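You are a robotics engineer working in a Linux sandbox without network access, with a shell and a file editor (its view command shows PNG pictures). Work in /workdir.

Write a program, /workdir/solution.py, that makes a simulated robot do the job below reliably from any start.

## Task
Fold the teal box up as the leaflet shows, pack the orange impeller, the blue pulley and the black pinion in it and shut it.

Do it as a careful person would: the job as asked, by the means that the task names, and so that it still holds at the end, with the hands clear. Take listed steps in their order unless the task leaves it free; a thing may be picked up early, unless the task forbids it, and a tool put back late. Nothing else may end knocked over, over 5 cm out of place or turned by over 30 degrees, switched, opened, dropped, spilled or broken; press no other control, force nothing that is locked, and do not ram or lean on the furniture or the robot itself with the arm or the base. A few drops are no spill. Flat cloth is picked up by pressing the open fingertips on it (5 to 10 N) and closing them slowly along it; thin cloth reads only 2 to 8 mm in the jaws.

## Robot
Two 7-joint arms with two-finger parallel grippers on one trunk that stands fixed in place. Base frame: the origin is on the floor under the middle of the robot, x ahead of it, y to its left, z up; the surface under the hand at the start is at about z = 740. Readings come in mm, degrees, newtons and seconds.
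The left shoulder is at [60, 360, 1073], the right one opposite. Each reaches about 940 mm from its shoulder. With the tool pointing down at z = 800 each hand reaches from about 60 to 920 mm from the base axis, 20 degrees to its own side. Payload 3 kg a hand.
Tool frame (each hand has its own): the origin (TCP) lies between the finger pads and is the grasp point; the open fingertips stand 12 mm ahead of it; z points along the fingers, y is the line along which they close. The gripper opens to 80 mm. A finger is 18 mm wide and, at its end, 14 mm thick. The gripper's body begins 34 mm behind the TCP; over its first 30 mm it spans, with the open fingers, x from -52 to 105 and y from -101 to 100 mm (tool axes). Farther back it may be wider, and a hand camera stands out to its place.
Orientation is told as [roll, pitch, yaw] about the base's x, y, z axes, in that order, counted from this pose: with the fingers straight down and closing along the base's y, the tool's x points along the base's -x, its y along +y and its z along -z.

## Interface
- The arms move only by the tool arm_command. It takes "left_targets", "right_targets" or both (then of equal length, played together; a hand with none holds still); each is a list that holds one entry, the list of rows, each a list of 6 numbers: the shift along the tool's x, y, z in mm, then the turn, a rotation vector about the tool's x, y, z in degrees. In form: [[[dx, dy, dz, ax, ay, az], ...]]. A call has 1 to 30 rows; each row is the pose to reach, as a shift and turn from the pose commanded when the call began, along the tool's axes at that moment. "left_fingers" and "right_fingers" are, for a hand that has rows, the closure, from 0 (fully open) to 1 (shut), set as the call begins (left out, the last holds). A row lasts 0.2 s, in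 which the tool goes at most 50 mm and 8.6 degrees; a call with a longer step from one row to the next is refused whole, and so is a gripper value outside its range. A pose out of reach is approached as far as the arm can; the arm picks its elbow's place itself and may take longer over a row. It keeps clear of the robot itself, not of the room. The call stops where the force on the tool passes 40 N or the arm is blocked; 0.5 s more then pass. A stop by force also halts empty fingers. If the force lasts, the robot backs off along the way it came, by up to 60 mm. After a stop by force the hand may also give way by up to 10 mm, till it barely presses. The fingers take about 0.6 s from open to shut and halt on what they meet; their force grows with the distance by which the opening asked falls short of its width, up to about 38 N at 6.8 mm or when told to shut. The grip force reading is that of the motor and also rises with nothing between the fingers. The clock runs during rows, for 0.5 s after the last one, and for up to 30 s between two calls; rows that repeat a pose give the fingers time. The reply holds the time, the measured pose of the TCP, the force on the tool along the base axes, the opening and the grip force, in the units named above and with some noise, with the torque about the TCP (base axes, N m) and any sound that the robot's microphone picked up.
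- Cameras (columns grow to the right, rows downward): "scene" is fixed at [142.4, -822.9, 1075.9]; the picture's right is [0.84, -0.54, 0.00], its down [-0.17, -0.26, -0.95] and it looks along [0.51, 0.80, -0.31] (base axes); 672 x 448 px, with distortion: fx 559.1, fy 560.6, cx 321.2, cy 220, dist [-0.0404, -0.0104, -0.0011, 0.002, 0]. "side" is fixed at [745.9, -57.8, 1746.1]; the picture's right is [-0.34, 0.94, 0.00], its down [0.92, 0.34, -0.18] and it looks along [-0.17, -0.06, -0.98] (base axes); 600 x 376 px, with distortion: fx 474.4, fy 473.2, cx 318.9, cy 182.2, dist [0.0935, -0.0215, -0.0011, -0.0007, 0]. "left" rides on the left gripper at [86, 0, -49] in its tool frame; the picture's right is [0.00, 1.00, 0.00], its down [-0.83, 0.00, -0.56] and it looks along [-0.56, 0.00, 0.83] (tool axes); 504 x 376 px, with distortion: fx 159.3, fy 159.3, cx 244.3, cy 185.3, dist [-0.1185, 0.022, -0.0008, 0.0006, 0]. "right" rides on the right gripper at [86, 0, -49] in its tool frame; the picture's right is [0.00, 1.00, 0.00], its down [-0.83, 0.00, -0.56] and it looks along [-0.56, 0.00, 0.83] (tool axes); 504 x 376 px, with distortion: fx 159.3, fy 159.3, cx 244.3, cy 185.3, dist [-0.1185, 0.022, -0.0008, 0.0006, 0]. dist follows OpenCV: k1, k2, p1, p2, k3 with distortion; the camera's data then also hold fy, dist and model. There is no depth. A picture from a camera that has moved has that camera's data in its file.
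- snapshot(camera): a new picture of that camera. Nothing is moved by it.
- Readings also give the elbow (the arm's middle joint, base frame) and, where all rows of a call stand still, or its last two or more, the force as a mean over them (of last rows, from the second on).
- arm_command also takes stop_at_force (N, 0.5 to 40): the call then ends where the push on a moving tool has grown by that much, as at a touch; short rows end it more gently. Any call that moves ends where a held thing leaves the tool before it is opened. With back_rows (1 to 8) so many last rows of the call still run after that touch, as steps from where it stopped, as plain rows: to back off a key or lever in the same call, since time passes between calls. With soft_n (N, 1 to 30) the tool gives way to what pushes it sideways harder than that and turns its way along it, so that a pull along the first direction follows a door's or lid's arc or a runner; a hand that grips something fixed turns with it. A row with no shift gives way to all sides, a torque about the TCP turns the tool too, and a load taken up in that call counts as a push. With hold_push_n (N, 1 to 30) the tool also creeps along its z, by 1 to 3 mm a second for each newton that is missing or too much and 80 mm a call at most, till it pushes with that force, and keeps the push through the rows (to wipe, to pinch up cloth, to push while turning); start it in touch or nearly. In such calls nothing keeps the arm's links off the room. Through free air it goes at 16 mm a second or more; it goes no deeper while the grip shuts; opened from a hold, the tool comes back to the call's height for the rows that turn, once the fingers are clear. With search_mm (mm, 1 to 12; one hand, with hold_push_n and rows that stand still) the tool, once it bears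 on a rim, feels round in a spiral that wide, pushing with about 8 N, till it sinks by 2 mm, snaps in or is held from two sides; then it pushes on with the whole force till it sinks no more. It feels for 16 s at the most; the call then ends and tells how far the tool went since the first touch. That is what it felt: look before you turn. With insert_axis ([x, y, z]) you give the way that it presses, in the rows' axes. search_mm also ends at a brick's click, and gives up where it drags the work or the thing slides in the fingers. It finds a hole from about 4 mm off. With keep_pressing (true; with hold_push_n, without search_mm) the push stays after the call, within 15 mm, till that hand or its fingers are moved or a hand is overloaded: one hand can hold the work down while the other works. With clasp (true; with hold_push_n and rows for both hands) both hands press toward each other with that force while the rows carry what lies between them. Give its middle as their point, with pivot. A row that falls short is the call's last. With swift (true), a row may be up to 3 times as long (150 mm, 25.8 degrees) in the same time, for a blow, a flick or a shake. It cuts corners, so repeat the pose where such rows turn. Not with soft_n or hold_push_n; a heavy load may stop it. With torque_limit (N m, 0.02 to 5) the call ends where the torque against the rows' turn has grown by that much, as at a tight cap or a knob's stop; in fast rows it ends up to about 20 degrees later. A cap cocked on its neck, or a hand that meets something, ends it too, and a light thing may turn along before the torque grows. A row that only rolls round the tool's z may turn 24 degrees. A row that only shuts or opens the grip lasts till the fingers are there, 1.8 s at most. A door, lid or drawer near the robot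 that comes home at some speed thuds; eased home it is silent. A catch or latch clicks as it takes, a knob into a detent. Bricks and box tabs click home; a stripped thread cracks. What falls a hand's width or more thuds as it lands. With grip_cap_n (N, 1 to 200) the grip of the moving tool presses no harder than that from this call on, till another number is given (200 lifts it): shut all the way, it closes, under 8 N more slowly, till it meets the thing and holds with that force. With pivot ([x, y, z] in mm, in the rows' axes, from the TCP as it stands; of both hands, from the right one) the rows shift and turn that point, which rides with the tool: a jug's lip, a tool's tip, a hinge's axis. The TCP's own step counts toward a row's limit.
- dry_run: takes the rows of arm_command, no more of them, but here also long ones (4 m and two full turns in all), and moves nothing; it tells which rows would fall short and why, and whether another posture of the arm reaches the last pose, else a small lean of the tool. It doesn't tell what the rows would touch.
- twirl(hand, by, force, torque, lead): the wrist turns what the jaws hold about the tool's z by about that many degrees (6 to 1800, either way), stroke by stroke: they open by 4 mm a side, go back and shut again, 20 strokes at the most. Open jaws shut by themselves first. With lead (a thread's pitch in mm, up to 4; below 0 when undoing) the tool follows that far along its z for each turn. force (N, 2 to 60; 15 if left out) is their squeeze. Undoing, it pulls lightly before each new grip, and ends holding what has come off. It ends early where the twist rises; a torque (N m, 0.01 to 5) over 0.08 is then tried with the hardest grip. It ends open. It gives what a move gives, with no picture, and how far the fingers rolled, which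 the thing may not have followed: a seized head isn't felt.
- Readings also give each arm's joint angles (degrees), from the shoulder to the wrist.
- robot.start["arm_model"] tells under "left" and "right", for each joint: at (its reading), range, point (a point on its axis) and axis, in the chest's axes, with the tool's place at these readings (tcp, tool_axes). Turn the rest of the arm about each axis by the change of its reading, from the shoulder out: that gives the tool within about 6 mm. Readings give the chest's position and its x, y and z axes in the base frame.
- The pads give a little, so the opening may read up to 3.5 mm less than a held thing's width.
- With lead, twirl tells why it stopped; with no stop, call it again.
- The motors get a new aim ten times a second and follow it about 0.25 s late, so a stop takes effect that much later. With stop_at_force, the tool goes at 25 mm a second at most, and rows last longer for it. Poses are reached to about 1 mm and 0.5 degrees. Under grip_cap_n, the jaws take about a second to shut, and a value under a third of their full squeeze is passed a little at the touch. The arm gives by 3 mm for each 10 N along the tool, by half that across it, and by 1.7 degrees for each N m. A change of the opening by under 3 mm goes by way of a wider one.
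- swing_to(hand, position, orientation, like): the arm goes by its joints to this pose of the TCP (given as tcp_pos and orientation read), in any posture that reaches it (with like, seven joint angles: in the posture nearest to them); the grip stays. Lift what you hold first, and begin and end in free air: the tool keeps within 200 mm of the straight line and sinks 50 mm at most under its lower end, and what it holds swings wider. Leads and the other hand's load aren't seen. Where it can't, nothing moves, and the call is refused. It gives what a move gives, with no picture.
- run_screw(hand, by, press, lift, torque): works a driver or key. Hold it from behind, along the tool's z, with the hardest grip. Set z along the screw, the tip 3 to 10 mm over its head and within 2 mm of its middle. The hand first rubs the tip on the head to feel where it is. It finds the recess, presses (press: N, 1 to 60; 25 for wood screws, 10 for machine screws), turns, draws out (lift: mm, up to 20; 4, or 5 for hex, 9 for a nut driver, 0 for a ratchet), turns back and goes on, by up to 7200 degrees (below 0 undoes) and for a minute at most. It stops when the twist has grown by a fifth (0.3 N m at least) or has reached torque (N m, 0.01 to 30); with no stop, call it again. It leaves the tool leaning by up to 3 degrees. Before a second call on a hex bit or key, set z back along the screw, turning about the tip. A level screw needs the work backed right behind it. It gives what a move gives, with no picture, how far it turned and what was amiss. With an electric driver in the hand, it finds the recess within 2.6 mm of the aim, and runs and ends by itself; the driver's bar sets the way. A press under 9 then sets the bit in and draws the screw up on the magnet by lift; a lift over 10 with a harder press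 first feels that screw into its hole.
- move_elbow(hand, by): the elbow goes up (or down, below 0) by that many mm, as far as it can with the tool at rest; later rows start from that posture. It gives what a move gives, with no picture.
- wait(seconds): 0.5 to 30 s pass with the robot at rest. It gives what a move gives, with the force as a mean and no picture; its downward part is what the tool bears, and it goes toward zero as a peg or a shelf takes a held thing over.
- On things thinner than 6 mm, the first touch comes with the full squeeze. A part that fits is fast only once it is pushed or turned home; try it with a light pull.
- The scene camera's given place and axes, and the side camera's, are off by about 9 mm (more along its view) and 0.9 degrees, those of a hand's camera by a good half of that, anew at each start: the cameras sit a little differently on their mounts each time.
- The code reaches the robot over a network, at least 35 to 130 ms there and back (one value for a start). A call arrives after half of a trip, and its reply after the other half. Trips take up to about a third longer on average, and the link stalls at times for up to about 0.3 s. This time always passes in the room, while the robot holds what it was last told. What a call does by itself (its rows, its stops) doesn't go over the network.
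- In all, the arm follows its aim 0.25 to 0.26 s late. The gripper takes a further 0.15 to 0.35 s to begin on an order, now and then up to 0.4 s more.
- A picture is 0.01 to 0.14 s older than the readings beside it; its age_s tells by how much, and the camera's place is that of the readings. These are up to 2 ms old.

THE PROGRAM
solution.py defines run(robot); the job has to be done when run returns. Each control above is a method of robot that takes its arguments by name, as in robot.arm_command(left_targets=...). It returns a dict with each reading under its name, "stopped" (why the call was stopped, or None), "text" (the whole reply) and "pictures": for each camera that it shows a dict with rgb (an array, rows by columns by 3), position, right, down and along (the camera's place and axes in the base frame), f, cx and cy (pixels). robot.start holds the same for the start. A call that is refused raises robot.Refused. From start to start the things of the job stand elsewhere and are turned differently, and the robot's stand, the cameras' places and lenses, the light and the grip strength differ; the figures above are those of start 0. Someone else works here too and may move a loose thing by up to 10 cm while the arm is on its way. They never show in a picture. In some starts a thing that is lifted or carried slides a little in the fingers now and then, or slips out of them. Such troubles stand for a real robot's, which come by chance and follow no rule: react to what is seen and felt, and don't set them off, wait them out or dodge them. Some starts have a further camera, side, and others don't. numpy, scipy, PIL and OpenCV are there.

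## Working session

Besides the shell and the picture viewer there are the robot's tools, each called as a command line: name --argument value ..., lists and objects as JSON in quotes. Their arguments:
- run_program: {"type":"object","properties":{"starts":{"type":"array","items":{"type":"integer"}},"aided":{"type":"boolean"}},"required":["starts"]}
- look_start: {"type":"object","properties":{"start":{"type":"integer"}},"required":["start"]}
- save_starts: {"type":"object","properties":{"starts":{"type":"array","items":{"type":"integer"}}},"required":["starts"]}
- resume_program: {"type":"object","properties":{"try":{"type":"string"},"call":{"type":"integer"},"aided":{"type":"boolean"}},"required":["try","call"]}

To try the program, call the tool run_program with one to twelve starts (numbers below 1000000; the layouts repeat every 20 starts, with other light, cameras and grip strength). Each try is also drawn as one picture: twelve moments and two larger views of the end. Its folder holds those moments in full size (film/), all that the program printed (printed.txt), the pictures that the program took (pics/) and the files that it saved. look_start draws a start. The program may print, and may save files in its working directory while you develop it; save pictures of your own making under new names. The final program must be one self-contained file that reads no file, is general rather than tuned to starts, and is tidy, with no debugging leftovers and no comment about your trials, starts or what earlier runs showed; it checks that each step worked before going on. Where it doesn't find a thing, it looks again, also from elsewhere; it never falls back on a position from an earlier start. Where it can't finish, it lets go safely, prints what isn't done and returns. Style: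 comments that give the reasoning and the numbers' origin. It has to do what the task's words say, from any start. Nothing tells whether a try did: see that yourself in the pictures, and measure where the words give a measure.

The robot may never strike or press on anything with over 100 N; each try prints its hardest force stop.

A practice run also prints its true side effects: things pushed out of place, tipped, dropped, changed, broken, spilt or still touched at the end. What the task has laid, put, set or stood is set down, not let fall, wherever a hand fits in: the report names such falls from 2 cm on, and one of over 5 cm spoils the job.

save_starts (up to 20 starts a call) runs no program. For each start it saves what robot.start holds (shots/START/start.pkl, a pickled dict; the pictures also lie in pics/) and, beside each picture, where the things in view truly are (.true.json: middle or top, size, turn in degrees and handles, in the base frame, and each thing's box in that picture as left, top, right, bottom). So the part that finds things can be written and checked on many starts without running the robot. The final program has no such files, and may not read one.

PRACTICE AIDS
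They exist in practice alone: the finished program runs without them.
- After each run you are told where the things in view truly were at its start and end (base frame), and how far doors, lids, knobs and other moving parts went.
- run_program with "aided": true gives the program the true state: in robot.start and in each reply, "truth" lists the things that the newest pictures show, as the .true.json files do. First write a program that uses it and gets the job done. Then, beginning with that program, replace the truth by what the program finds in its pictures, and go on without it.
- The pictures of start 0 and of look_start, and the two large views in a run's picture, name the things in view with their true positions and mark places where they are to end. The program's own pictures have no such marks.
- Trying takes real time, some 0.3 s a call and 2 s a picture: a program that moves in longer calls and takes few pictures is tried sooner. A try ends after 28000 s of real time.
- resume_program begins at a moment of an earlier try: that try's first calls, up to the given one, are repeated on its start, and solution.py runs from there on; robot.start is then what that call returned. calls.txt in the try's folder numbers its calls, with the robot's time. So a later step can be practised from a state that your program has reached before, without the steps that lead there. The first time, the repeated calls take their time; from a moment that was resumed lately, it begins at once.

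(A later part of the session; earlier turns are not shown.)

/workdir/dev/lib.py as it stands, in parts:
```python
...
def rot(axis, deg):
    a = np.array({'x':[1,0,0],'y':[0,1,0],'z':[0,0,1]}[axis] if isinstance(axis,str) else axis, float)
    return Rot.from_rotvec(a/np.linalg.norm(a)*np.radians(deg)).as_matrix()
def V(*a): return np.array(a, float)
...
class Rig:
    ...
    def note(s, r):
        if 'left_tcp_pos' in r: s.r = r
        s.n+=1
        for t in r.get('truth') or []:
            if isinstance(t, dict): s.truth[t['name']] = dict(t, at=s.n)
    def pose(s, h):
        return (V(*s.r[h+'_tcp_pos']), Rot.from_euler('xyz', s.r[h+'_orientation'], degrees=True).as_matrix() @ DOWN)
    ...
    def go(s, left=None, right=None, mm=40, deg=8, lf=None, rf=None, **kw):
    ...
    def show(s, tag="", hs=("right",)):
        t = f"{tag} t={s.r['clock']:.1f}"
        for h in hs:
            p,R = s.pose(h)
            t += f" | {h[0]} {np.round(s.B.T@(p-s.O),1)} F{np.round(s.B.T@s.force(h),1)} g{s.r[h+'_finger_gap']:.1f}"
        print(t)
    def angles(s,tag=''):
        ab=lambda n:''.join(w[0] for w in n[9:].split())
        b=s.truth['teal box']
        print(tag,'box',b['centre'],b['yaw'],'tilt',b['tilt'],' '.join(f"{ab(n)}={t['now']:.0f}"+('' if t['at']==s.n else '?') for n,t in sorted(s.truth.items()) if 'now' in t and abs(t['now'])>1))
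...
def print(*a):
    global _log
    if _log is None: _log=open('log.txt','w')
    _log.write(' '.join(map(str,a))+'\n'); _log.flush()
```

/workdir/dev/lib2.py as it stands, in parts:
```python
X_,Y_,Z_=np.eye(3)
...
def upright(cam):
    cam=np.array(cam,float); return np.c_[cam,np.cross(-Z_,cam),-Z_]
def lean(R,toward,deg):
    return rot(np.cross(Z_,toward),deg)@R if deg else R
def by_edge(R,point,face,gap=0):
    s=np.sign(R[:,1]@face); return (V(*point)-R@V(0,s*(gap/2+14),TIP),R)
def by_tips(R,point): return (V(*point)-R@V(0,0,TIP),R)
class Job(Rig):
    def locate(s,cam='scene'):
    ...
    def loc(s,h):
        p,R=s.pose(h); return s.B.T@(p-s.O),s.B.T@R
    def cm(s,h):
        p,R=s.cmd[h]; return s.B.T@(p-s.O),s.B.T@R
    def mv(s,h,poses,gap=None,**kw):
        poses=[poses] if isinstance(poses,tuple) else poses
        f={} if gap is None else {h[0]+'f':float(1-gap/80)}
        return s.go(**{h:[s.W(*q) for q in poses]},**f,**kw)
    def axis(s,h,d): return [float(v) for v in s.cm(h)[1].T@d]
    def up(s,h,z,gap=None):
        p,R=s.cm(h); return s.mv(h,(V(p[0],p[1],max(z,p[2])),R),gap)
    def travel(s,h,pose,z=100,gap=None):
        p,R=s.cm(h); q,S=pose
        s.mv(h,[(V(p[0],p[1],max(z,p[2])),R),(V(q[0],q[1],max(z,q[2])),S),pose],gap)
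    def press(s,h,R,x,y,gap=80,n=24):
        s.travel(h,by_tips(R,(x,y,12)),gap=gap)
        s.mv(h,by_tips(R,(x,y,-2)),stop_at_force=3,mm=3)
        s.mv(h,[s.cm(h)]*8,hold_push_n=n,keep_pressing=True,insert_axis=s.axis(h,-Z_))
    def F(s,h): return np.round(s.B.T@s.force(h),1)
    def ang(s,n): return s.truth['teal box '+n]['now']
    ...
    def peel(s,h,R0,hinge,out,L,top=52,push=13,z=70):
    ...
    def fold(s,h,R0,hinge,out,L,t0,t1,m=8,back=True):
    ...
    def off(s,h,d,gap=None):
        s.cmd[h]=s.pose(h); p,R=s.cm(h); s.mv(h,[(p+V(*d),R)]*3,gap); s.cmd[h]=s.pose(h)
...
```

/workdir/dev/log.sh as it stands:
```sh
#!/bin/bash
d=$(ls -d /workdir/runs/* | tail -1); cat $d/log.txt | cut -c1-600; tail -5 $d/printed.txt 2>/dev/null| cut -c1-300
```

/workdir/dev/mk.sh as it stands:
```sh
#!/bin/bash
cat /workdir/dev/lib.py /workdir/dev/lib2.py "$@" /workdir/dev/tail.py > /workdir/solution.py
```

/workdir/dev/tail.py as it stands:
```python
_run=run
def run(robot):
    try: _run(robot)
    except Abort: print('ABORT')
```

```bash
cd /workdir
cat >> dev/lib2.py <<'E'
    def elbows(s,t=''): print(t,'elb',s.r['left_elbow'],s.r['right_elbow'])
    def sideframe(s,sx,deg):
        T=rot(Y_,sx*(90-deg)); H=V(sx*81.5,0,1.5)
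        return (lambda u,y,w: H+T@V(sx*u,y,w)),T
    def pinch(s,h,sx,y,deg=86,ln=15):
        sy=1 if h=='right' else -1; P,T=s.sideframe(sx,deg); R=T@lean(upright(sy*Y_),sy*Y_,ln)
        s.travel(h,(P(2,y,36),R),gap=44); s.mv(h,[(P(0,y,36),R)]*6,gap=0); s.show('pinch',[h])
    def letgo(s,h,gap=36):
        s.mv(h,[s.cm(h)]*4,gap=gap); s.off(h,(0,0,60))
    def ear(s,h,sx,deg):
        sy=1 if h=='right' else -1; P,T=s.sideframe(sx,deg); R=T@lean(upright(sy*Y_),sy*Y_,8); G=46
        Q=lambda u,v:by_tips(R,P(u+7+G/2,sy*(83.2-v),23))
        name=('right ' if sx>0 else 'left ')+('back' if sy>0 else 'front')+' ear'
        s.travel(h,Q(34,-34),gap=G,z=85)
        s.mv(h,[Q(-5,-38),Q(-25,-30),Q(-33,-12),Q(-33,34),Q(-31.5,34)],mm=12); a=s.ang(name)
        s.mv(h,[s.cm(h)]*6,gap=0); print(' ear',name,a,s.ang(name),s.r[h+'_finger_gap'],s.F(h))
        s.mv(h,[s.cm(h)]*3+[Q(-33,-24)],gap=G,mm=15); s.up(h,85); s.angles()
    def front(s,h,hold):
        R=upright(X_); G=37; x=10; ax=np.cross(-Y_,Z_); Rt=rot(ax,0)@R
        E=lambda y,z:by_edge(R,(x,y,z),Y_,G)
        p,S=s.cm(hold); s.mv(hold,(p+Z_*18,S),mm=6)
        s.travel(h,E(-203,2.0),gap=G,z=85)
        s.mv(h,[E(-203,2.0)]*6,hold_push_n=6,insert_axis=s.axis(h,Y_),keep_pressing=True); print(' bite',np.round(s.loc(h)[0]-E(-192.5,2)[0],1),s.F(h)); s.angles()
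        s.mv(hold,[(p,S)]*8,mm=6); s.mv(hold,[(p,S)]*5,hold_push_n=14,insert_axis=s.axis(hold,-Z_),keep_pressing=True); print(' down',np.round(s.loc(h)[0]-E(-192.5,2)[0],1),s.F(h),s.F(hold)); s.angles()
        s.cmd[h]=s.pose(h)
        arc=[E(-86.5-101*np.cos(t),1.5+101*np.sin(t)-np.interp(t,[.1,1.2],[10,12])) for t in np.radians(np.arange(10,91,8))]
        s.mv(h,arc,mm=15); print(' up',s.F(h)); s.angles()
        over=[E(-86.5+40*np.sin(t),55+38*np.cos(t)) for t in np.radians(np.arange(15,91,15))]+[E(-42,55)]
        s.mv(h,over,mm=10); print(' over',s.F(h)); s.angles()
        s.mv(h,E(-42,20),mm=7); print(' dn',s.F(h)); s.angles()
        for gap,y in ((24,-78),(0,-83.2)):
            r=s.mv(h,[by_tips(R,(x,y,20))]*6,gap=gap); print(' sq',s.F(h),s.r[h+'_finger_gap'],[l for l in r['text'].split('\n') if 'sound' in l or 'click' in l]); s.angles()
        s.letgo(h,30)
E
cat > dev/e4.py <<'E'
def side(g,sx,over):
    RR=upright(Y_); out=sx*X_; name='right side' if sx>0 else 'left side'
    g.press('left',lean(upright(X_),-X_,7),(15 if sx>0 else 25),-70); g.locate()
    g.peel('right',RR,V(sx*81.5,68,1.5),out,51.5); g.elbows()
    g.locate()
    if g.ang(name)<7: raise Abort
    g.fold('right',RR,V(sx*81.5,68,1.5),out,51.5,g.ang(name),over,m=9); g.locate()
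    if g.ang(name)<60: raise Abort
    g.up('right',100); g.mv('right',(V(0,200,150),RR)); g.off('left',(0,0,70)); g.mv('left',(V(0,-250,150),upright(-Y_))); g.locate()
def sides(g):
    RR=upright(Y_)
    g.mv('right',(V(0,200,200),RR)); g.elbows()
    for h in ('left','right'): g.note(g.robot.move_elbow(hand=h,by=-60))
    g.elbows()
    side(g,1,160); g.elbows()
    g.travel('right',(V(81.5,50,38),RR),gap=50); g.mv('right',[g.cm('right')]*6,gap=0); g.show('pinch'); 
    p,R=g.cmd['right']; B=rot('z',180); O=V(428,-150,741)
    g.go(right=[(p+Z_,R),(O+B@g.B.T@(p-g.O),B@g.B.T@R)],mm=15,deg=2); g.show('moved')
    g.mv('right',[g.cm('right')]*5,gap=50); g.up('right',100); g.locate(); g.mv('right',(V(0,200,150),RR))
    side(g,-1,160); g.elbows()
def ears(g):
    for hold,h,y in (('left','right',-55),('right','left',50)):
        g.pinch(hold,1,y); g.locate()
        g.ear(h,1,86); g.locate(); g.ear(h,-1,g.ang('left side')); g.locate()
        if hold=='left': g.letgo(hold); g.mv(hold,(V(0,-220,130),upright(-Y_)))
def run(robot):
    g=Job(robot); g.locate()
    sides(g); print('EARS',g.n-1); ears(g); print('FRONT',g.n-1)
    g.front('left','right'); g.letgo('right'); g.locate()
E
dev/mk.sh dev/e4.py
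```

```text
(no output)
```

run_program --starts '[2]' --aided true

```text
start 2: the program ran to its end; ended at 18 s after 10 calls; force stops 0; side effects: flat box is still touched; flat box front is still touched; picture: runs/030_start2/film.png
truly, at the start (base frame, mm): teal box middle [580.0, -120.0, 742.0], turned 170.0 degrees; orange impeller middle [476.0, 163.0, 752.0], turned 87.0 degrees; teal box inside top [580.0, -122.0, 743.0], turned 170.0 degrees; blue pulley middle [633.0, 243.0, 753.0], turned -96.0 degrees; black pinion middle [599.0, 138.0, 753.0], turned -170.0 degrees; teal box back wall middle [561.0, -231.0, 742.0], turned to -0.1 degrees (shut 90.0, open 0.0); teal box left back ear middle [667.0, -249.0, 742.0], turned to -0.0 degrees (shut 90.0, open 0.0); teal box left side middle [686.0, -138.0, 742.0], turned to -0.0 degrees (shut 90.0, open 0.0); box leaflet middle [835.0, -209.0, 873.0], turned -92.0 degrees; teal box right back ear middle [456.0, -212.0, 742.0], turned to -0.0 degrees (shut 90.0, open 0.0); teal box lid middle [543.0, -336.0, 741.0], turned to 0.1 degrees (shut 90.0, open 0.0); teal box left lid wing middle [638.0, -356.0, 741.0], turned to 0.0 degrees (shut 90.0, open 0.0); teal box right side middle [474.0, -102.0, 742.0], turned to -0.0 degrees (shut 90.0, open 0.0); teal box right lid wing middle [447.0, -323.0, 741.0], turned to 0.0 degrees (shut 90.0, open 0.0); teal box front wall middle [599.0, -10.0, 742.0], turned to 0.0 degrees (shut 90.0, open 0.0); teal box left front ear middle [705.0, -28.0, 742.0], turned to 0.0 degrees (shut 90.0, open 0.0)
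truly, at the end (base frame, mm): teal box middle [581.0, -121.0, 741.0], turned 170.0 degrees; orange impeller middle [476.0, 163.0, 752.0], turned 87.0 degrees; teal box inside top [581.0, -123.0, 743.0], turned 170.0 degrees; blue pulley middle [633.0, 243.0, 753.0], turned -96.0 degrees; black pinion middle [599.0, 138.0, 753.0], turned -170.0 degrees; teal box front wall middle [600.0, -10.0, 741.0], turned to -0.0 degrees (shut 90.0, open 0.0); teal box wall top middle [605.0, 18.0, 741.0], turned to 0.1 degrees (shut 90.0, open 0.0); teal box inner wall middle [610.0, 46.0, 742.0], turned to 0.0 degrees (shut 90.0, open 0.0); teal box right front ear middle [495.0, 8.0, 742.0], turned to 0.0 degrees (shut 90.0, open 0.0); teal box right back ear middle [457.0, -213.0, 741.0], turned to 0.0 degrees (shut 90.0, open 0.0); teal box right side middle [475.0, -103.0, 741.0], turned to 0.0 degrees (shut 90.0, open 0.0); teal box left front ear middle [706.0, -28.0, 742.0], turned to 0.0 degrees (shut 90.0, open 0.0); teal box left side middle [687.0, -139.0, 741.0], turned to 0.0 degrees (shut 90.0, open 0.0); teal box back wall middle [562.0, -232.0, 741.0], turned to 0.0 degrees (shut 90.0, open 0.0); teal box right lid wing middle [448.0, -324.0, 742.0], turned to 0.0 degrees (shut 90.0, open 0.0); teal box lid middle [544.0, -337.0, 742.0], turned to -0.0 degrees (shut 90.0, open 0.0)
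truly, parts that move: teal box back wall turns from 90 (shut) to 0 (open) degrees: -0.1 at the start, -0.1 to 0 on the way, 0 at the end; teal box left back ear turns from 90 (shut) to 0 (open) degrees: -0 at the start, -0 to -0 on the way, 0 at the end; teal box left side turns from 90 (shut) to 0 (open) degrees: -0 at the start, -0 to -0 on the way, 0 at the end; teal box right back ear turns from 90 (shut) to 0 (open) degrees: -0 at the start, -0 to -0 on the way, 0 at the end; teal box lid turns from 90 (shut) to 0 (open) degrees: 0.1 at the start, -0 to 0.1 on the way, -0 at the end; teal box left lid wing turns from 90 (shut) to 0 (open) degrees: 0 at the start, 0 to 0 on the way, 0 at the end; teal box right side turns from 90 (shut) to 0 (open) degrees: -0 at the start, -0 to -0 on the way, 0 at the end; teal box right lid wing turns from 90 (shut) to 0 (open) degrees: 0 at the start, 0 to 0 on the way, 0 at the end
```

```bash
cd /workdir; dev/log.sh
```

```text
[2 yaw 170.2] box [580.0, -120.0, 742.0] 170.0 tilt 0 
 elb [101.0, 340.6, 1397.5] [149.9, -353.1, 1388.5]
 elb [59.0, 166.5, 1334.2] [169.9, -537.4, 1326.3]
[9 yaw 170.0] box [581.0, -121.0, 741.0] 170.0 tilt 0 
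   !! right hand out of reach, approached as far as the arm can: row 6 (row 6: the arm would meet the other arm; short by 42.0 mm and 0.0 degrees) call 9
ABORT
```

```bash
cd /workdir; echo ------; cat dev/lib.py
```

```text
------
import numpy as np, cv2, time, pickle
from scipy.spatial.transform import Rotation as Rot, Slerp
DOWN = np.diag([-1., 1., -1.])
def rot(axis, deg):
    a = np.array({'x':[1,0,0],'y':[0,1,0],'z':[0,0,1]}[axis] if isinstance(axis,str) else axis, float)
    return Rot.from_rotvec(a/np.linalg.norm(a)*np.radians(deg)).as_matrix()
def V(*a): return np.array(a, float)
class Abort(Exception): pass
class Rig:
    strict=True
    def __init__(s, robot):
        s.robot = robot; s.r = robot.start; s.cmd = {}; s.truth = {}; s.n=0
        for h in ('left','right'): s.cmd[h] = s.pose(h)
        s.note(robot.start)
    def note(s, r):
        if 'left_tcp_pos' in r: s.r = r
        s.n+=1
        for t in r.get('truth') or []:
            if isinstance(t, dict): s.truth[t['name']] = dict(t, at=s.n)
    def pose(s, h):
        return (V(*s.r[h+'_tcp_pos']), Rot.from_euler('xyz', s.r[h+'_orientation'], degrees=True).as_matrix() @ DOWN)
    def force(s,h): return V(*s.r[h+'_wrist_force'])
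    def path(s, start, poses, mm, deg):
        out = []; p0, R0 = start
        for p, R in poses:
            rv = Rot.from_matrix(R0.T @ R).as_rotvec()
            n = max(1, int(np.ceil(max(np.linalg.norm(p-p0)/mm, np.degrees(np.linalg.norm(rv))/deg))))
            out += [(p0+(p-p0)*k/n, R0 @ Rot.from_rotvec(rv*k/n).as_matrix()) for k in range(1, n+1)]
            p0, R0 = p, R
        return out
    def rows(s,h,P):
        p0,R0 = s.cmd[h]
        return [[[float(v) for v in np.r_[R0.T@(p-p0), np.degrees(Rot.from_matrix(R0.T@R).as_rotvec())]] for p,R in P]]
    def go(s, left=None, right=None, mm=40, deg=8, lf=None, rf=None, **kw):
        P = {}
        for h, q, f in (('left', left, lf), ('right', right, rf)):
            if q is None and f is not None: q = [s.cmd[h]]*4
            if q is not None: P[h] = s.path(s.cmd[h], [q] if isinstance(q, tuple) else q, mm, deg)
        n = max(map(len, P.values()))
        for h in P: P[h] += [P[h][-1]]*(n-len(P[h]))
        for i in range(0, n, 30):
            a = {h+'_targets': s.rows(h,P[h][i:i+30]) for h in P}
            if lf is not None: a['left_fingers'] = lf
            if rf is not None: a['right_fingers'] = rf
            r = s.robot.arm_command(**a, **kw); s.note(r)
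            for h in P: s.cmd[h] = P[h][i:i+30][-1]
            if r['stopped'] or 'hold_push_n' in kw:
                for h in P: s.cmd[h] = s.pose(h)
            for l in r['text'].split('\n'):
                if 'reach' in l or 'short' in l:
                    print('   !!',l[:200],'call',s.n-1)
                    if s.strict: s.snap('scene'); raise Abort
            if r['stopped']:
                if 'as much as was asked' not in r['stopped']:
                    print('   STOP', r['stopped'][:130],'call',s.n-1)
                    if s.strict: s.snap('scene'); raise Abort
                break
        return r
    def snap(s, cam, name=None):
        r = s.robot.snapshot(camera=cam); s.note(r)
        p = r['pictures'][cam]
        if name: pickle.dump((p,s.truth,{k:v for k,v in s.r.items() if k!='pictures'}), open(name+'.pkl','wb'))
        return p
    def frame(s):
        b = s.truth['teal box']; s.O = V(b['centre'][0], b['centre'][1], 740); s.B = rot('z', b['yaw'])
    def W(s, p, R): return (s.O + s.B @ V(*p), s.B @ R)
    def show(s, tag="", hs=("right",)):
        t = f"{tag} t={s.r['clock']:.1f}"
        for h in hs:
            p,R = s.pose(h)
            t += f" | {h[0]} {np.round(s.B.T@(p-s.O),1)} F{np.round(s.B.T@s.force(h),1)} g{s.r[h+'_finger_gap']:.1f}"
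        print(t)
    def angles(s,tag=''):
        ab=lambda n:''.join(w[0] for w in n[9:].split())
        b=s.truth['teal box']
        print(tag,'box',b['centre'],b['yaw'],'tilt',b['tilt'],' '.join(f"{ab(n)}={t['now']:.0f}"+('' if t['at']==s.n else '?') for n,t in sorted(s.truth.items()) if 'now' in t and abs(t['now'])>1))
np.set_printoptions(suppress=True)
_log=None
def print(*a):
    global _log
    if _log is None: _log=open('log.txt','w')
    _log.write(' '.join(map(str,a))+'\n'); _log.flush()
```

```bash
cd /workdir; cat dev/lib2.py; echo ------; cat dev/e4.py; echo -----; cat dev/tail.py; cat dev/mk.sh; cat dev/log.sh; cat dev/mont.py; cat dev/tr.py; cat dev/rect1.py; cat dev/lay.py
```

```text
X_,Y_,Z_=np.eye(3)
TIP=12.4
def upright(cam):
    cam=np.array(cam,float); return np.c_[cam,np.cross(-Z_,cam),-Z_]
def lean(R,toward,deg):
    return rot(np.cross(Z_,toward),deg)@R if deg else R
def by_edge(R,point,face,gap=0):
    s=np.sign(R[:,1]@face); return (V(*point)-R@V(0,s*(gap/2+14),TIP),R)
def by_tips(R,point): return (V(*point)-R@V(0,0,TIP),R)
class Job(Rig):
    def locate(s,cam='scene'):
        s.snap(cam); b=s.truth['teal box']; n=b['at']
        M={'teal box':(0,0),'teal box back wall':(0,86.4),'teal box front wall':(0,-86.5),'teal box left side':(-81.5,0),'teal box right side':(81.5,0)}
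        A=[];Q=[]
        for k,m in M.items():
            t=s.truth.get(k)
            if t and t['at']==n: A.append(m);Q.append(t.get('pivot',t['centre'])[:2])
        A=np.array(A,float);Q=np.array(Q,float)
        a=A-A.mean(0);q=Q-Q.mean(0)
        yaw=np.degrees(np.arctan2((a[:,0]*q[:,1]-a[:,1]*q[:,0]).sum(),(a*q).sum())) if len(A)>2 else b['yaw']
        s.B=rot('z',yaw); s.O=V(*(Q.mean(0)-s.B[:2,:2]@A.mean(0)),740); s.angles(f'[{s.n} yaw {yaw:.1f}]')
    def loc(s,h):
        p,R=s.pose(h); return s.B.T@(p-s.O),s.B.T@R
    def cm(s,h):
        p,R=s.cmd[h]; return s.B.T@(p-s.O),s.B.T@R
    def mv(s,h,poses,gap=None,**kw):
        poses=[poses] if isinstance(poses,tuple) else poses
        f={} if gap is None else {h[0]+'f':float(1-gap/80)}
        return s.go(**{h:[s.W(*q) for q in poses]},**f,**kw)
    def axis(s,h,d): return [float(v) for v in s.cm(h)[1].T@d]
    def up(s,h,z,gap=None):
        p,R=s.cm(h); return s.mv(h,(V(p[0],p[1],max(z,p[2])),R),gap)
    def travel(s,h,pose,z=100,gap=None):
        p,R=s.cm(h); q,S=pose
        s.mv(h,[(V(p[0],p[1],max(z,p[2])),R),(V(q[0],q[1],max(z,q[2])),S),pose],gap)
    def press(s,h,R,x,y,gap=80,n=24):
        s.travel(h,by_tips(R,(x,y,12)),gap=gap)
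        s.mv(h,by_tips(R,(x,y,-2)),stop_at_force=3,mm=3)
        s.mv(h,[s.cm(h)]*8,hold_push_n=n,keep_pressing=True,insert_axis=s.axis(h,-Z_))
    def F(s,h): return np.round(s.B.T@s.force(h),1)
    def ang(s,n): return s.truth['teal box '+n]['now']
    def rim(s,hinge,out,L,th,m,pre=0):
        t=np.radians(th); r=L if th<=90 else L-m
        p=hinge+out*(r*np.cos(t)+1.5*np.sin(t)-pre)+Z_*(r*np.sin(t)-1.5*np.cos(t)-(m if th<=90 else 0))
        return p
    def peel(s,h,R0,hinge,out,L,top=52,push=13,z=70):
        ax=np.cross(out,Z_); R=rot(ax,2)@R0
        s.travel(h,by_edge(R,hinge+out*(L+6)+Z_*4,-out),gap=0,z=z)
        s.mv(h,by_edge(R,hinge+out*(L+6)-Z_*2.5,-out),stop_at_force=2,mm=2)
        k=dict(hold_push_n=push,insert_axis=s.axis(h,-out),keep_pressing=True)
        s.mv(h,[s.cm(h)]*9,**k); p,_=s.cm(h); print(' bite',np.round(p-by_edge(R,hinge+out*L-Z_*1.5,-out)[0],1),s.F(h))
        P=[(p+L*(out*(np.cos(t)-1)+Z_*np.sin(t)),R) for t in np.radians(np.r_[np.linspace(0,top,9)[1:]])]
        s.mv(h,P,**k)
        print(' peel',np.round(s.loc(h)[0]-P[-1][0],1),s.F(h)); s.angles()
        s.off(h,out*30); s.angles()
    def fold(s,h,R0,hinge,out,L,t0,t1,m=8,back=True):
        R=rot(np.cross(out,Z_),2)@R0
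        m=min(m,s.rim(hinge,out,L,t0,0)[2]-1.5) if t0>0 else m
        pre=lambda t:np.interp(t,[40,90],[4.5,0])
        A=lambda t,p:by_edge(R,s.rim(hinge,out,L,t,m,p),-out)
        s.mv(h,[A(t0,-12),A(t0,-1)])
        s.mv(h,[A(t0,pre(t0))]*2+[A(t,pre(t)) for t in np.arange(t0,t1,8)]+[A(t1,pre(t1))]*4,mm=8)
        print(' fold',np.round(s.loc(h)[0]-A(t1,0)[0],1),s.F(h)); s.angles()
        if back: s.mv(h,[A(t,0) for t in np.arange(t1,75,-10)]+[A(75,-10)])
    def off(s,h,d,gap=None):
        s.cmd[h]=s.pose(h); p,R=s.cm(h); s.mv(h,[(p+V(*d),R)]*3,gap); s.cmd[h]=s.pose(h)
    def dry(s,**hands):
        n=max(map(len,hands.values()))
        r=s.robot.dry_run(**{h+'_targets':s.rows(h,[s.W(*q) for q in P+P[-1:]*(n-len(P))]) for h,P in hands.items()})
        return r['text']
    def elbows(s,t=''): print(t,'elb',s.r['left_elbow'],s.r['right_elbow'])
    def sideframe(s,sx,deg):
        T=rot(Y_,sx*(90-deg)); H=V(sx*81.5,0,1.5)
        return (lambda u,y,w: H+T@V(sx*u,y,w)),T
    def pinch(s,h,sx,y,deg=86,ln=15):
        sy=1 if h=='right' else -1; P,T=s.sideframe(sx,deg); R=T@lean(upright(sy*Y_),sy*Y_,ln)
        s.travel(h,(P(2,y,36),R),gap=44); s.mv(h,[(P(0,y,36),R)]*6,gap=0); s.show('pinch',[h])
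    def letgo(s,h,gap=36):
        s.mv(h,[s.cm(h)]*4,gap=gap); s.off(h,(0,0,60))
    def ear(s,h,sx,deg):
        sy=1 if h=='right' else -1; P,T=s.sideframe(sx,deg); R=T@lean(upright(sy*Y_),sy*Y_,8); G=46
        Q=lambda u,v:by_tips(R,P(u+7+G/2,sy*(83.2-v),23))
        name=('right ' if sx>0 else 'left ')+('back' if sy>0 else 'front')+' ear'
        s.travel(h,Q(34,-34),gap=G,z=85)
        s.mv(h,[Q(-5,-38),Q(-25,-30),Q(-33,-12),Q(-33,34),Q(-31.5,34)],mm=12); a=s.ang(name)
        s.mv(h,[s.cm(h)]*6,gap=0); print(' ear',name,a,s.ang(name),s.r[h+'_finger_gap'],s.F(h))
        s.mv(h,[s.cm(h)]*3+[Q(-33,-24)],gap=G,mm=15); s.up(h,85); s.angles()
    def front(s,h,hold):
        R=upright(X_); G=37; x=10; ax=np.cross(-Y_,Z_); Rt=rot(ax,0)@R
        E=lambda y,z:by_edge(R,(x,y,z),Y_,G)
        p,S=s.cm(hold); s.mv(hold,(p+Z_*18,S),mm=6)
        s.travel(h,E(-203,2.0),gap=G,z=85)
        s.mv(h,[E(-203,2.0)]*6,hold_push_n=6,insert_axis=s.axis(h,Y_),keep_pressing=True); print(' bite',np.round(s.loc(h)[0]-E(-192.5,2)[0],1),s.F(h)); s.angles()
        s.mv(hold,[(p,S)]*8,mm=6); s.mv(hold,[(p,S)]*5,hold_push_n=14,insert_axis=s.axis(hold,-Z_),keep_pressing=True); print(' down',np.round(s.loc(h)[0]-E(-192.5,2)[0],1),s.F(h),s.F(hold)); s.angles()
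        s.cmd[h]=s.pose(h)
        arc=[E(-86.5-101*np.cos(t),1.5+101*np.sin(t)-np.interp(t,[.1,1.2],[10,12])) for t in np.radians(np.arange(10,91,8))]
        s.mv(h,arc,mm=15); print(' up',s.F(h)); s.angles()
        over=[E(-86.5+40*np.sin(t),55+38*np.cos(t)) for t in np.radians(np.arange(15,91,15))]+[E(-42,55)]
        s.mv(h,over,mm=10); print(' over',s.F(h)); s.angles()
        s.mv(h,E(-42,20),mm=7); print(' dn',s.F(h)); s.angles()
        for gap,y in ((24,-78),(0,-83.2)):
            r=s.mv(h,[by_tips(R,(x,y,20))]*6,gap=gap); print(' sq',s.F(h),s.r[h+'_finger_gap'],[l for l in r['text'].split('\n') if 'sound' in l or 'click' in l]); s.angles()
        s.letgo(h,30)
------
def side(g,sx,over):
    RR=upright(Y_); out=sx*X_; name='right side' if sx>0 else 'left side'
    g.press('left',lean(upright(X_),-X_,7),(15 if sx>0 else 25),-70); g.locate()
    g.peel('right',RR,V(sx*81.5,68,1.5),out,51.5); g.elbows()
    g.locate()
    if g.ang(name)<7: raise Abort
    g.fold('right',RR,V(sx*81.5,68,1.5),out,51.5,g.ang(name),over,m=9); g.locate()
    if g.ang(name)<60: raise Abort
    g.up('right',100); g.mv('right',(V(0,200,150),RR)); g.off('left',(0,0,70)); g.mv('left',(V(0,-250,150),upright(-Y_))); g.locate()
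def sides(g):
    RR=upright(Y_)
    g.mv('right',(V(0,200,200),RR)); g.elbows()
    for h in ('left','right'): g.note(g.robot.move_elbow(hand=h,by=-60))
    g.elbows()
    side(g,1,160); g.elbows()
    g.travel('right',(V(81.5,50,38),RR),gap=50); g.mv('right',[g.cm('right')]*6,gap=0); g.show('pinch'); 
    p,R=g.cmd['right']; B=rot('z',180); O=V(428,-150,741)
    g.go(right=[(p+Z_,R),(O+B@g.B.T@(p-g.O),B@g.B.T@R)],mm=15,deg=2); g.show('moved')
    g.mv('right',[g.cm('right')]*5,gap=50); g.up('right',100); g.locate(); g.mv('right',(V(0,200,150),RR))
    side(g,-1,160); g.elbows()
def ears(g):
    for hold,h,y in (('left','right',-55),('right','left',50)):
        g.pinch(hold,1,y); g.locate()
        g.ear(h,1,86); g.locate(); g.ear(h,-1,g.ang('left side')); g.locate()
        if hold=='left': g.letgo(hold); g.mv(hold,(V(0,-220,130),upright(-Y_)))
def run(robot):
    g=Job(robot); g.locate()
    sides(g); print('EARS',g.n-1); ears(g); print('FRONT',g.n-1)
    g.front('left','right'); g.letgo('right'); g.locate()
-----
_run=run
def run(robot):
    try: _run(robot)
    except Abort: print('ABORT')
#!/bin/bash
cat /workdir/dev/lib.py /workdir/dev/lib2.py "$@" /workdir/dev/tail.py > /workdir/solution.py
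#!/bin/bash
d=$(ls -d /workdir/runs/* | tail -1); cat $d/log.txt | cut -c1-600; tail -5 $d/printed.txt 2>/dev/null| cut -c1-300
import sys,cv2,numpy as np
# usage: mont.py cols scale file[:x0,y0,x1,y1] ...
cols=int(sys.argv[1]); sc=float(sys.argv[2]); ims=[]
for a in sys.argv[3:]:
    f,_,c=a.partition(':'); im=cv2.imread(f)
    if c: x0,y0,x1,y1=map(int,c.split(',')); im=im[y0:y1,x0:x1]
    im=cv2.resize(im,None,fx=sc,fy=sc,interpolation=cv2.INTER_CUBIC if sc>1 else cv2.INTER_AREA)
    cv2.putText(im,f.split('/')[-1][:-4],(3,14),0,.5,(0,255,255),1); ims.append(im)
H=max(i.shape[0] for i in ims);W=max(i.shape[1] for i in ims)
ims=[cv2.copyMakeBorder(i,0,H-i.shape[0],0,W-i.shape[1],0) for i in ims]
while len(ims)%cols: ims.append(0*ims[0])
cv2.imwrite('/workdir/dev/v/a.png',np.vstack([np.hstack(ims[i:i+cols]) for i in range(0,len(ims),cols)]))
import json,glob,pickle,numpy as np
def truth(i):
    T={}
    for f in sorted(glob.glob(f'/workdir/shots/{i}/pics/*.true.json')):
        for t in json.load(open(f))['things']:
            T.setdefault(t['name'],t)
    return T
def start(i): return pickle.load(open(f'/workdir/shots/{i}/start.pkl','rb'))
if __name__=='__main__':
    for i in range(20):
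        T=truth(i); s=start(i)
        b=T['teal box']
        print(i,b['centre'],b['size'],b['yaw'],b['foot_top_z'],[ (T[n]['centre'],T[n]['size']) for n in('orange impeller','blue pulley','black pinion')])
        print('   ',s['left_tcp_pos'],s['left_orientation'],s['right_tcp_pos'],s['right_orientation'],s['chest position'],s['chest axes'][0],list(s['pictures']))
    names=set()
    for i in range(20): names|=set(truth(i))
    print(names)
    for n in sorted(names):
        L=[]
        for i in range(20):
            T=truth(i)
            if n not in T or 'pivot' not in T[n]: continue
            b=T['teal box']; a=np.radians(b['yaw']); R=np.array([[np.cos(a),np.sin(a),0],[-np.sin(a),np.cos(a),0],[0,0,1]])
            c=np.array(b['centre']); t=T[n]
            h=t.get('handles',[t['centre']])[0]
            L.append(np.r_[R@(t['centre']-c),R@(t['pivot']-c),R@t['axis'],R@(h-c),t['shut_open']])
        if L: print(n,len(L),np.round(np.mean(L,0),1),'sd',np.round(np.std(L,0).max(),1))
import sys; sys.path.insert(0,'/workdir/dev')
from tr import *
import cv2
def proj(p,P):
    d=P-p['position']; z=d@p['along']; x=d@p['right']/z; y=d@p['down']/z
    k1,k2,p1,p2,k3=p['dist']; r2=x*x+y*y; s=1+k1*r2+k2*r2*r2+k3*r2**3
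    xd=x*s+2*p1*x*y+p2*(r2+2*x*x); yd=y*s+p1*(r2+2*y*y)+2*p2*x*y
    uv=np.stack([p['f']*xd+p['cx'],p['fy']*yd+p['cy']],-1); uv[(z<=0)|(r2>4.5)]=-1
    return uv
if __name__=='__main__':
  out=[]
  for i in range(20):
    s=start(i)
    Y,X=np.meshgrid(np.arange(400,-850,-3.),np.arange(1100,100,-3.))
    P=np.stack([X,Y,0*X+740],-1)
    p=s['pictures']['scene'];uv=proj(p,P).astype(np.float32)
    im=cv2.remap(p['rgb'][...,::-1].copy(),uv[...,0],uv[...,1],cv2.INTER_LINEAR)
    p=s['pictures']['side'];uv=proj(p,P).astype(np.float32)
    im2=cv2.remap(p['rgb'][...,::-1].copy(),uv[...,0],uv[...,1],cv2.INTER_LINEAR)
    m=im.sum(2)==0; im[m]=im2[m]
    for x in range(200,1100,100): cv2.line(im,(0,(1100-x)//3),(12,(1100-x)//3),(0,255,255)); cv2.putText(im,str(x),(14,(1100-x)//3+4),0,.3,(0,255,255))
    for x in range(200,1100,100):
        for y in range(-800,400,100): cv2.circle(im,((400-y)//3,(1100-x)//3),1,(0,0,255) if y else (255,255,255),-1)
    cv2.putText(im,str(i),(380,20),0,.6,(255,255,255),2)
    out.append(im)
  cv2.imwrite('dev/v/a.png',np.vstack([np.hstack(out[i*5:i*5+5]) for i in range(4)]))
LAY=[(643, -149, 155), (450, -61, 192), (580, -120, 170), (523, -204, 181), (462, -231, 164), (517, -173, 178), (634, -141, 146), (562, -63, 176), (505, -224, 191), (648, -224, 184), (590, -52, 188), (594, -193, 191), (490, -113, 207), (513, -187, 158), (628, -177, 165), (534, -124, 174), (558, -53, 199), (521, -100, 147), (487, -48, 182), (472, -176, 201)]
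```

```bash
cd /workdir; ls; ls runs | tail -3; ls runs/030_start2 runs/030_start2/*/ | head -60; ls start0/pics shots/0/pics
```

```text
dev
pics
runs
shots
solution.py
start0
028_start2
029_start2
030_start2
runs/030_start2:
calls.txt
film
film.png
log.txt
pics
printed.txt
solution.py

runs/030_start2/film/:
00_0s.png
01_0s.png
02_0s.png
03_6s.png
04_6s.png
05_12s.png
06_12s.png
07_16s.png
08_16s.png
09_18s.png
10_18s.png
11_18s.png

runs/030_start2/pics/:
000_left.json
000_left.png
000_right.json
000_right.png
000_scene.json
000_scene.png
000_side.json
000_side.png
001_scene.json
001_scene.png
010_scene.json
010_scene.png
012_scene.json
012_scene.png
shots/0/pics:
000_left.json
000_left.png
000_left.true.json
000_right.json
000_right.png
000_right.true.json
000_scene.json
000_scene.png
000_scene.true.json
000_side.json
000_side.png
000_side.true.json

start0/pics:
000_left.json
000_left.png
000_right.json
000_right.png
000_scene.json
000_scene.png
000_side.json
000_side.png
```

View /workdir/start0/pics/000_scene.png

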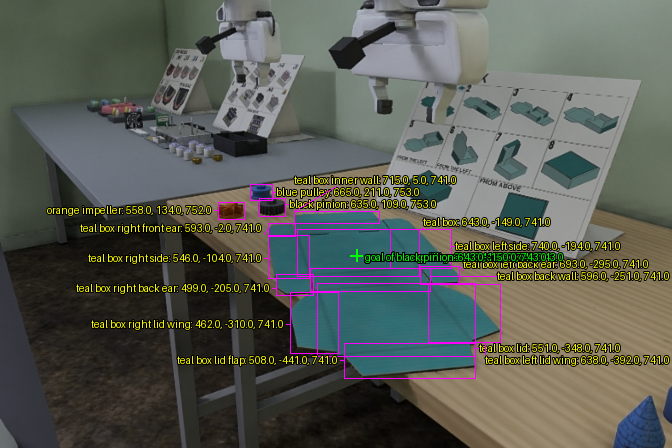

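```bash
cd /workdir; sed -i "s/    for h in ('left','right'): g.note(g.robot.move_elbow(hand=h,by=-60))//" dev/e4.py; dev/mk.sh dev/e4.py; python3 -c "import ast;ast.parse(open('solution.py').read())"
```

```text
(no output)
```

run_program --starts '[2]' --aided true

```text
start 2: the program ran to its end; ended at 94 s after 52 calls; force stops 0; side effects: flat box right side is still touched; picture: runs/031_start2/film.png
truly, at the start (base frame, mm): teal box middle [580.0, -120.0, 742.0], turned 170.0 degrees; orange impeller middle [476.0, 163.0, 752.0], turned 87.0 degrees; teal box inside top [580.0, -122.0, 743.0], turned 170.0 degrees; blue pulley middle [633.0, 243.0, 753.0], turned -96.0 degrees; black pinion middle [599.0, 138.0, 753.0], turned -170.0 degrees; teal box back wall middle [561.0, -231.0, 742.0], turned to -0.1 degrees (shut 90.0, open 0.0); teal box left back ear middle [667.0, -249.0, 742.0], turned to -0.0 degrees (shut 90.0, open 0.0); teal box left side middle [686.0, -138.0, 742.0], turned to -0.0 degrees (shut 90.0, open 0.0); box leaflet middle [835.0, -209.0, 873.0], turned -92.0 degrees; teal box right back ear middle [456.0, -212.0, 742.0], turned to -0.0 degrees (shut 90.0, open 0.0); teal box lid middle [543.0, -336.0, 741.0], turned to 0.1 degrees (shut 90.0, open 0.0); teal box left lid wing middle [638.0, -356.0, 741.0], turned to 0.0 degrees (shut 90.0, open 0.0); teal box right side middle [474.0, -102.0, 742.0], turned to -0.0 degrees (shut 90.0, open 0.0); teal box right lid wing middle [447.0, -323.0, 741.0], turned to 0.0 degrees (shut 90.0, open 0.0); teal box front wall middle [599.0, -10.0, 742.0], turned to 0.0 degrees (shut 90.0, open 0.0); teal box left front ear middle [705.0, -28.0, 742.0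], turned to 0.0 degrees (shut 90.0, open 0.0)
truly, at the end (base frame, mm): teal box middle [427.0, -152.0, 742.0], turned 179.0 degrees; orange impeller middle [476.0, 163.0, 752.0], turned 87.0 degrees; teal box inside top [427.0, -153.0, 743.0], turned 179.0 degrees; blue pulley middle [633.0, 243.0, 753.0], turned -96.0 degrees; black pinion middle [599.0, 138.0, 753.0], turned -170.0 degrees; teal box right side middle [344.0, -150.0, 767.0], turned to 86.0 degrees (shut 90.0, open 0.0); teal box right front ear middle [337.0, -39.0, 766.0], turned to -18.3 degrees (shut 90.0, open 0.0); teal box right back ear middle [333.0, -260.0, 766.0], turned to -18.3 degrees (shut 90.0, open 0.0); teal box front wall middle [429.0, -39.0, 742.0], turned to 0.0 degrees (shut 90.0, open 0.0); teal box wall top middle [430.0, -10.0, 742.0], turned to 0.2 degrees (shut 90.0, open 0.0); teal box right lid wing middle [327.0, -373.0, 742.0], turned to 0.1 degrees (shut 90.0, open 0.0); teal box inner wall middle [430.0, 18.0, 742.0], turned to -0.0 degrees (shut 90.0, open 0.0); teal box back wall middle [425.0, -264.0, 742.0], turned to 0.0 degrees (shut 90.0, open 0.0); teal box lid middle [424.0, -371.0, 742.0], turned to 0.0 degrees (shut 90.0, open 0.0); teal box left side middle [515.0, -153.0, 766.0], turned to 76.8 degrees (shut 90.0, open 0.0); teal box left front ear middle [522.0, -41.0, 765.0], turned to -11.7 degrees (shut 90.0, open 0.0)
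truly, parts that move: teal box back wall turns from 90 (shut) to 0 (open) degrees: -0.1 at the start, -0.1 to 0.1 on the way, 0 at the end; teal box left back ear turns from 90 (shut) to 0 (open) degrees: -0 at the start, -28.4 to 0.3 on the way, -11.7 at the end; teal box left side turns from 90 (shut) to 0 (open) degrees: -0 at the start, -0 to 147.4 on the way, 76.8 at the end; teal box right back ear turns from 90 (shut) to 0 (open) degrees: -0 at the start, -35.9 to -0 on the way, -18.3 at the end; teal box lid turns from 90 (shut) to 0 (open) degrees: 0.1 at the start, -0.1 to 0.1 on the way, 0 at the end; teal box left lid wing turns from 90 (shut) to 0 (open) degrees: 0 at the start, 0 to 0 on the way, 0 at the end; teal box right side turns from 90 (shut) to 0 (open) degrees: -0 at the start, -0 to 149.4 on the way, 86 at the end; teal box right lid wing turns from 90 (shut) to 0 (open) degrees: 0 at the start, 0 to 0.1 on the way, 0.1 at the end
```

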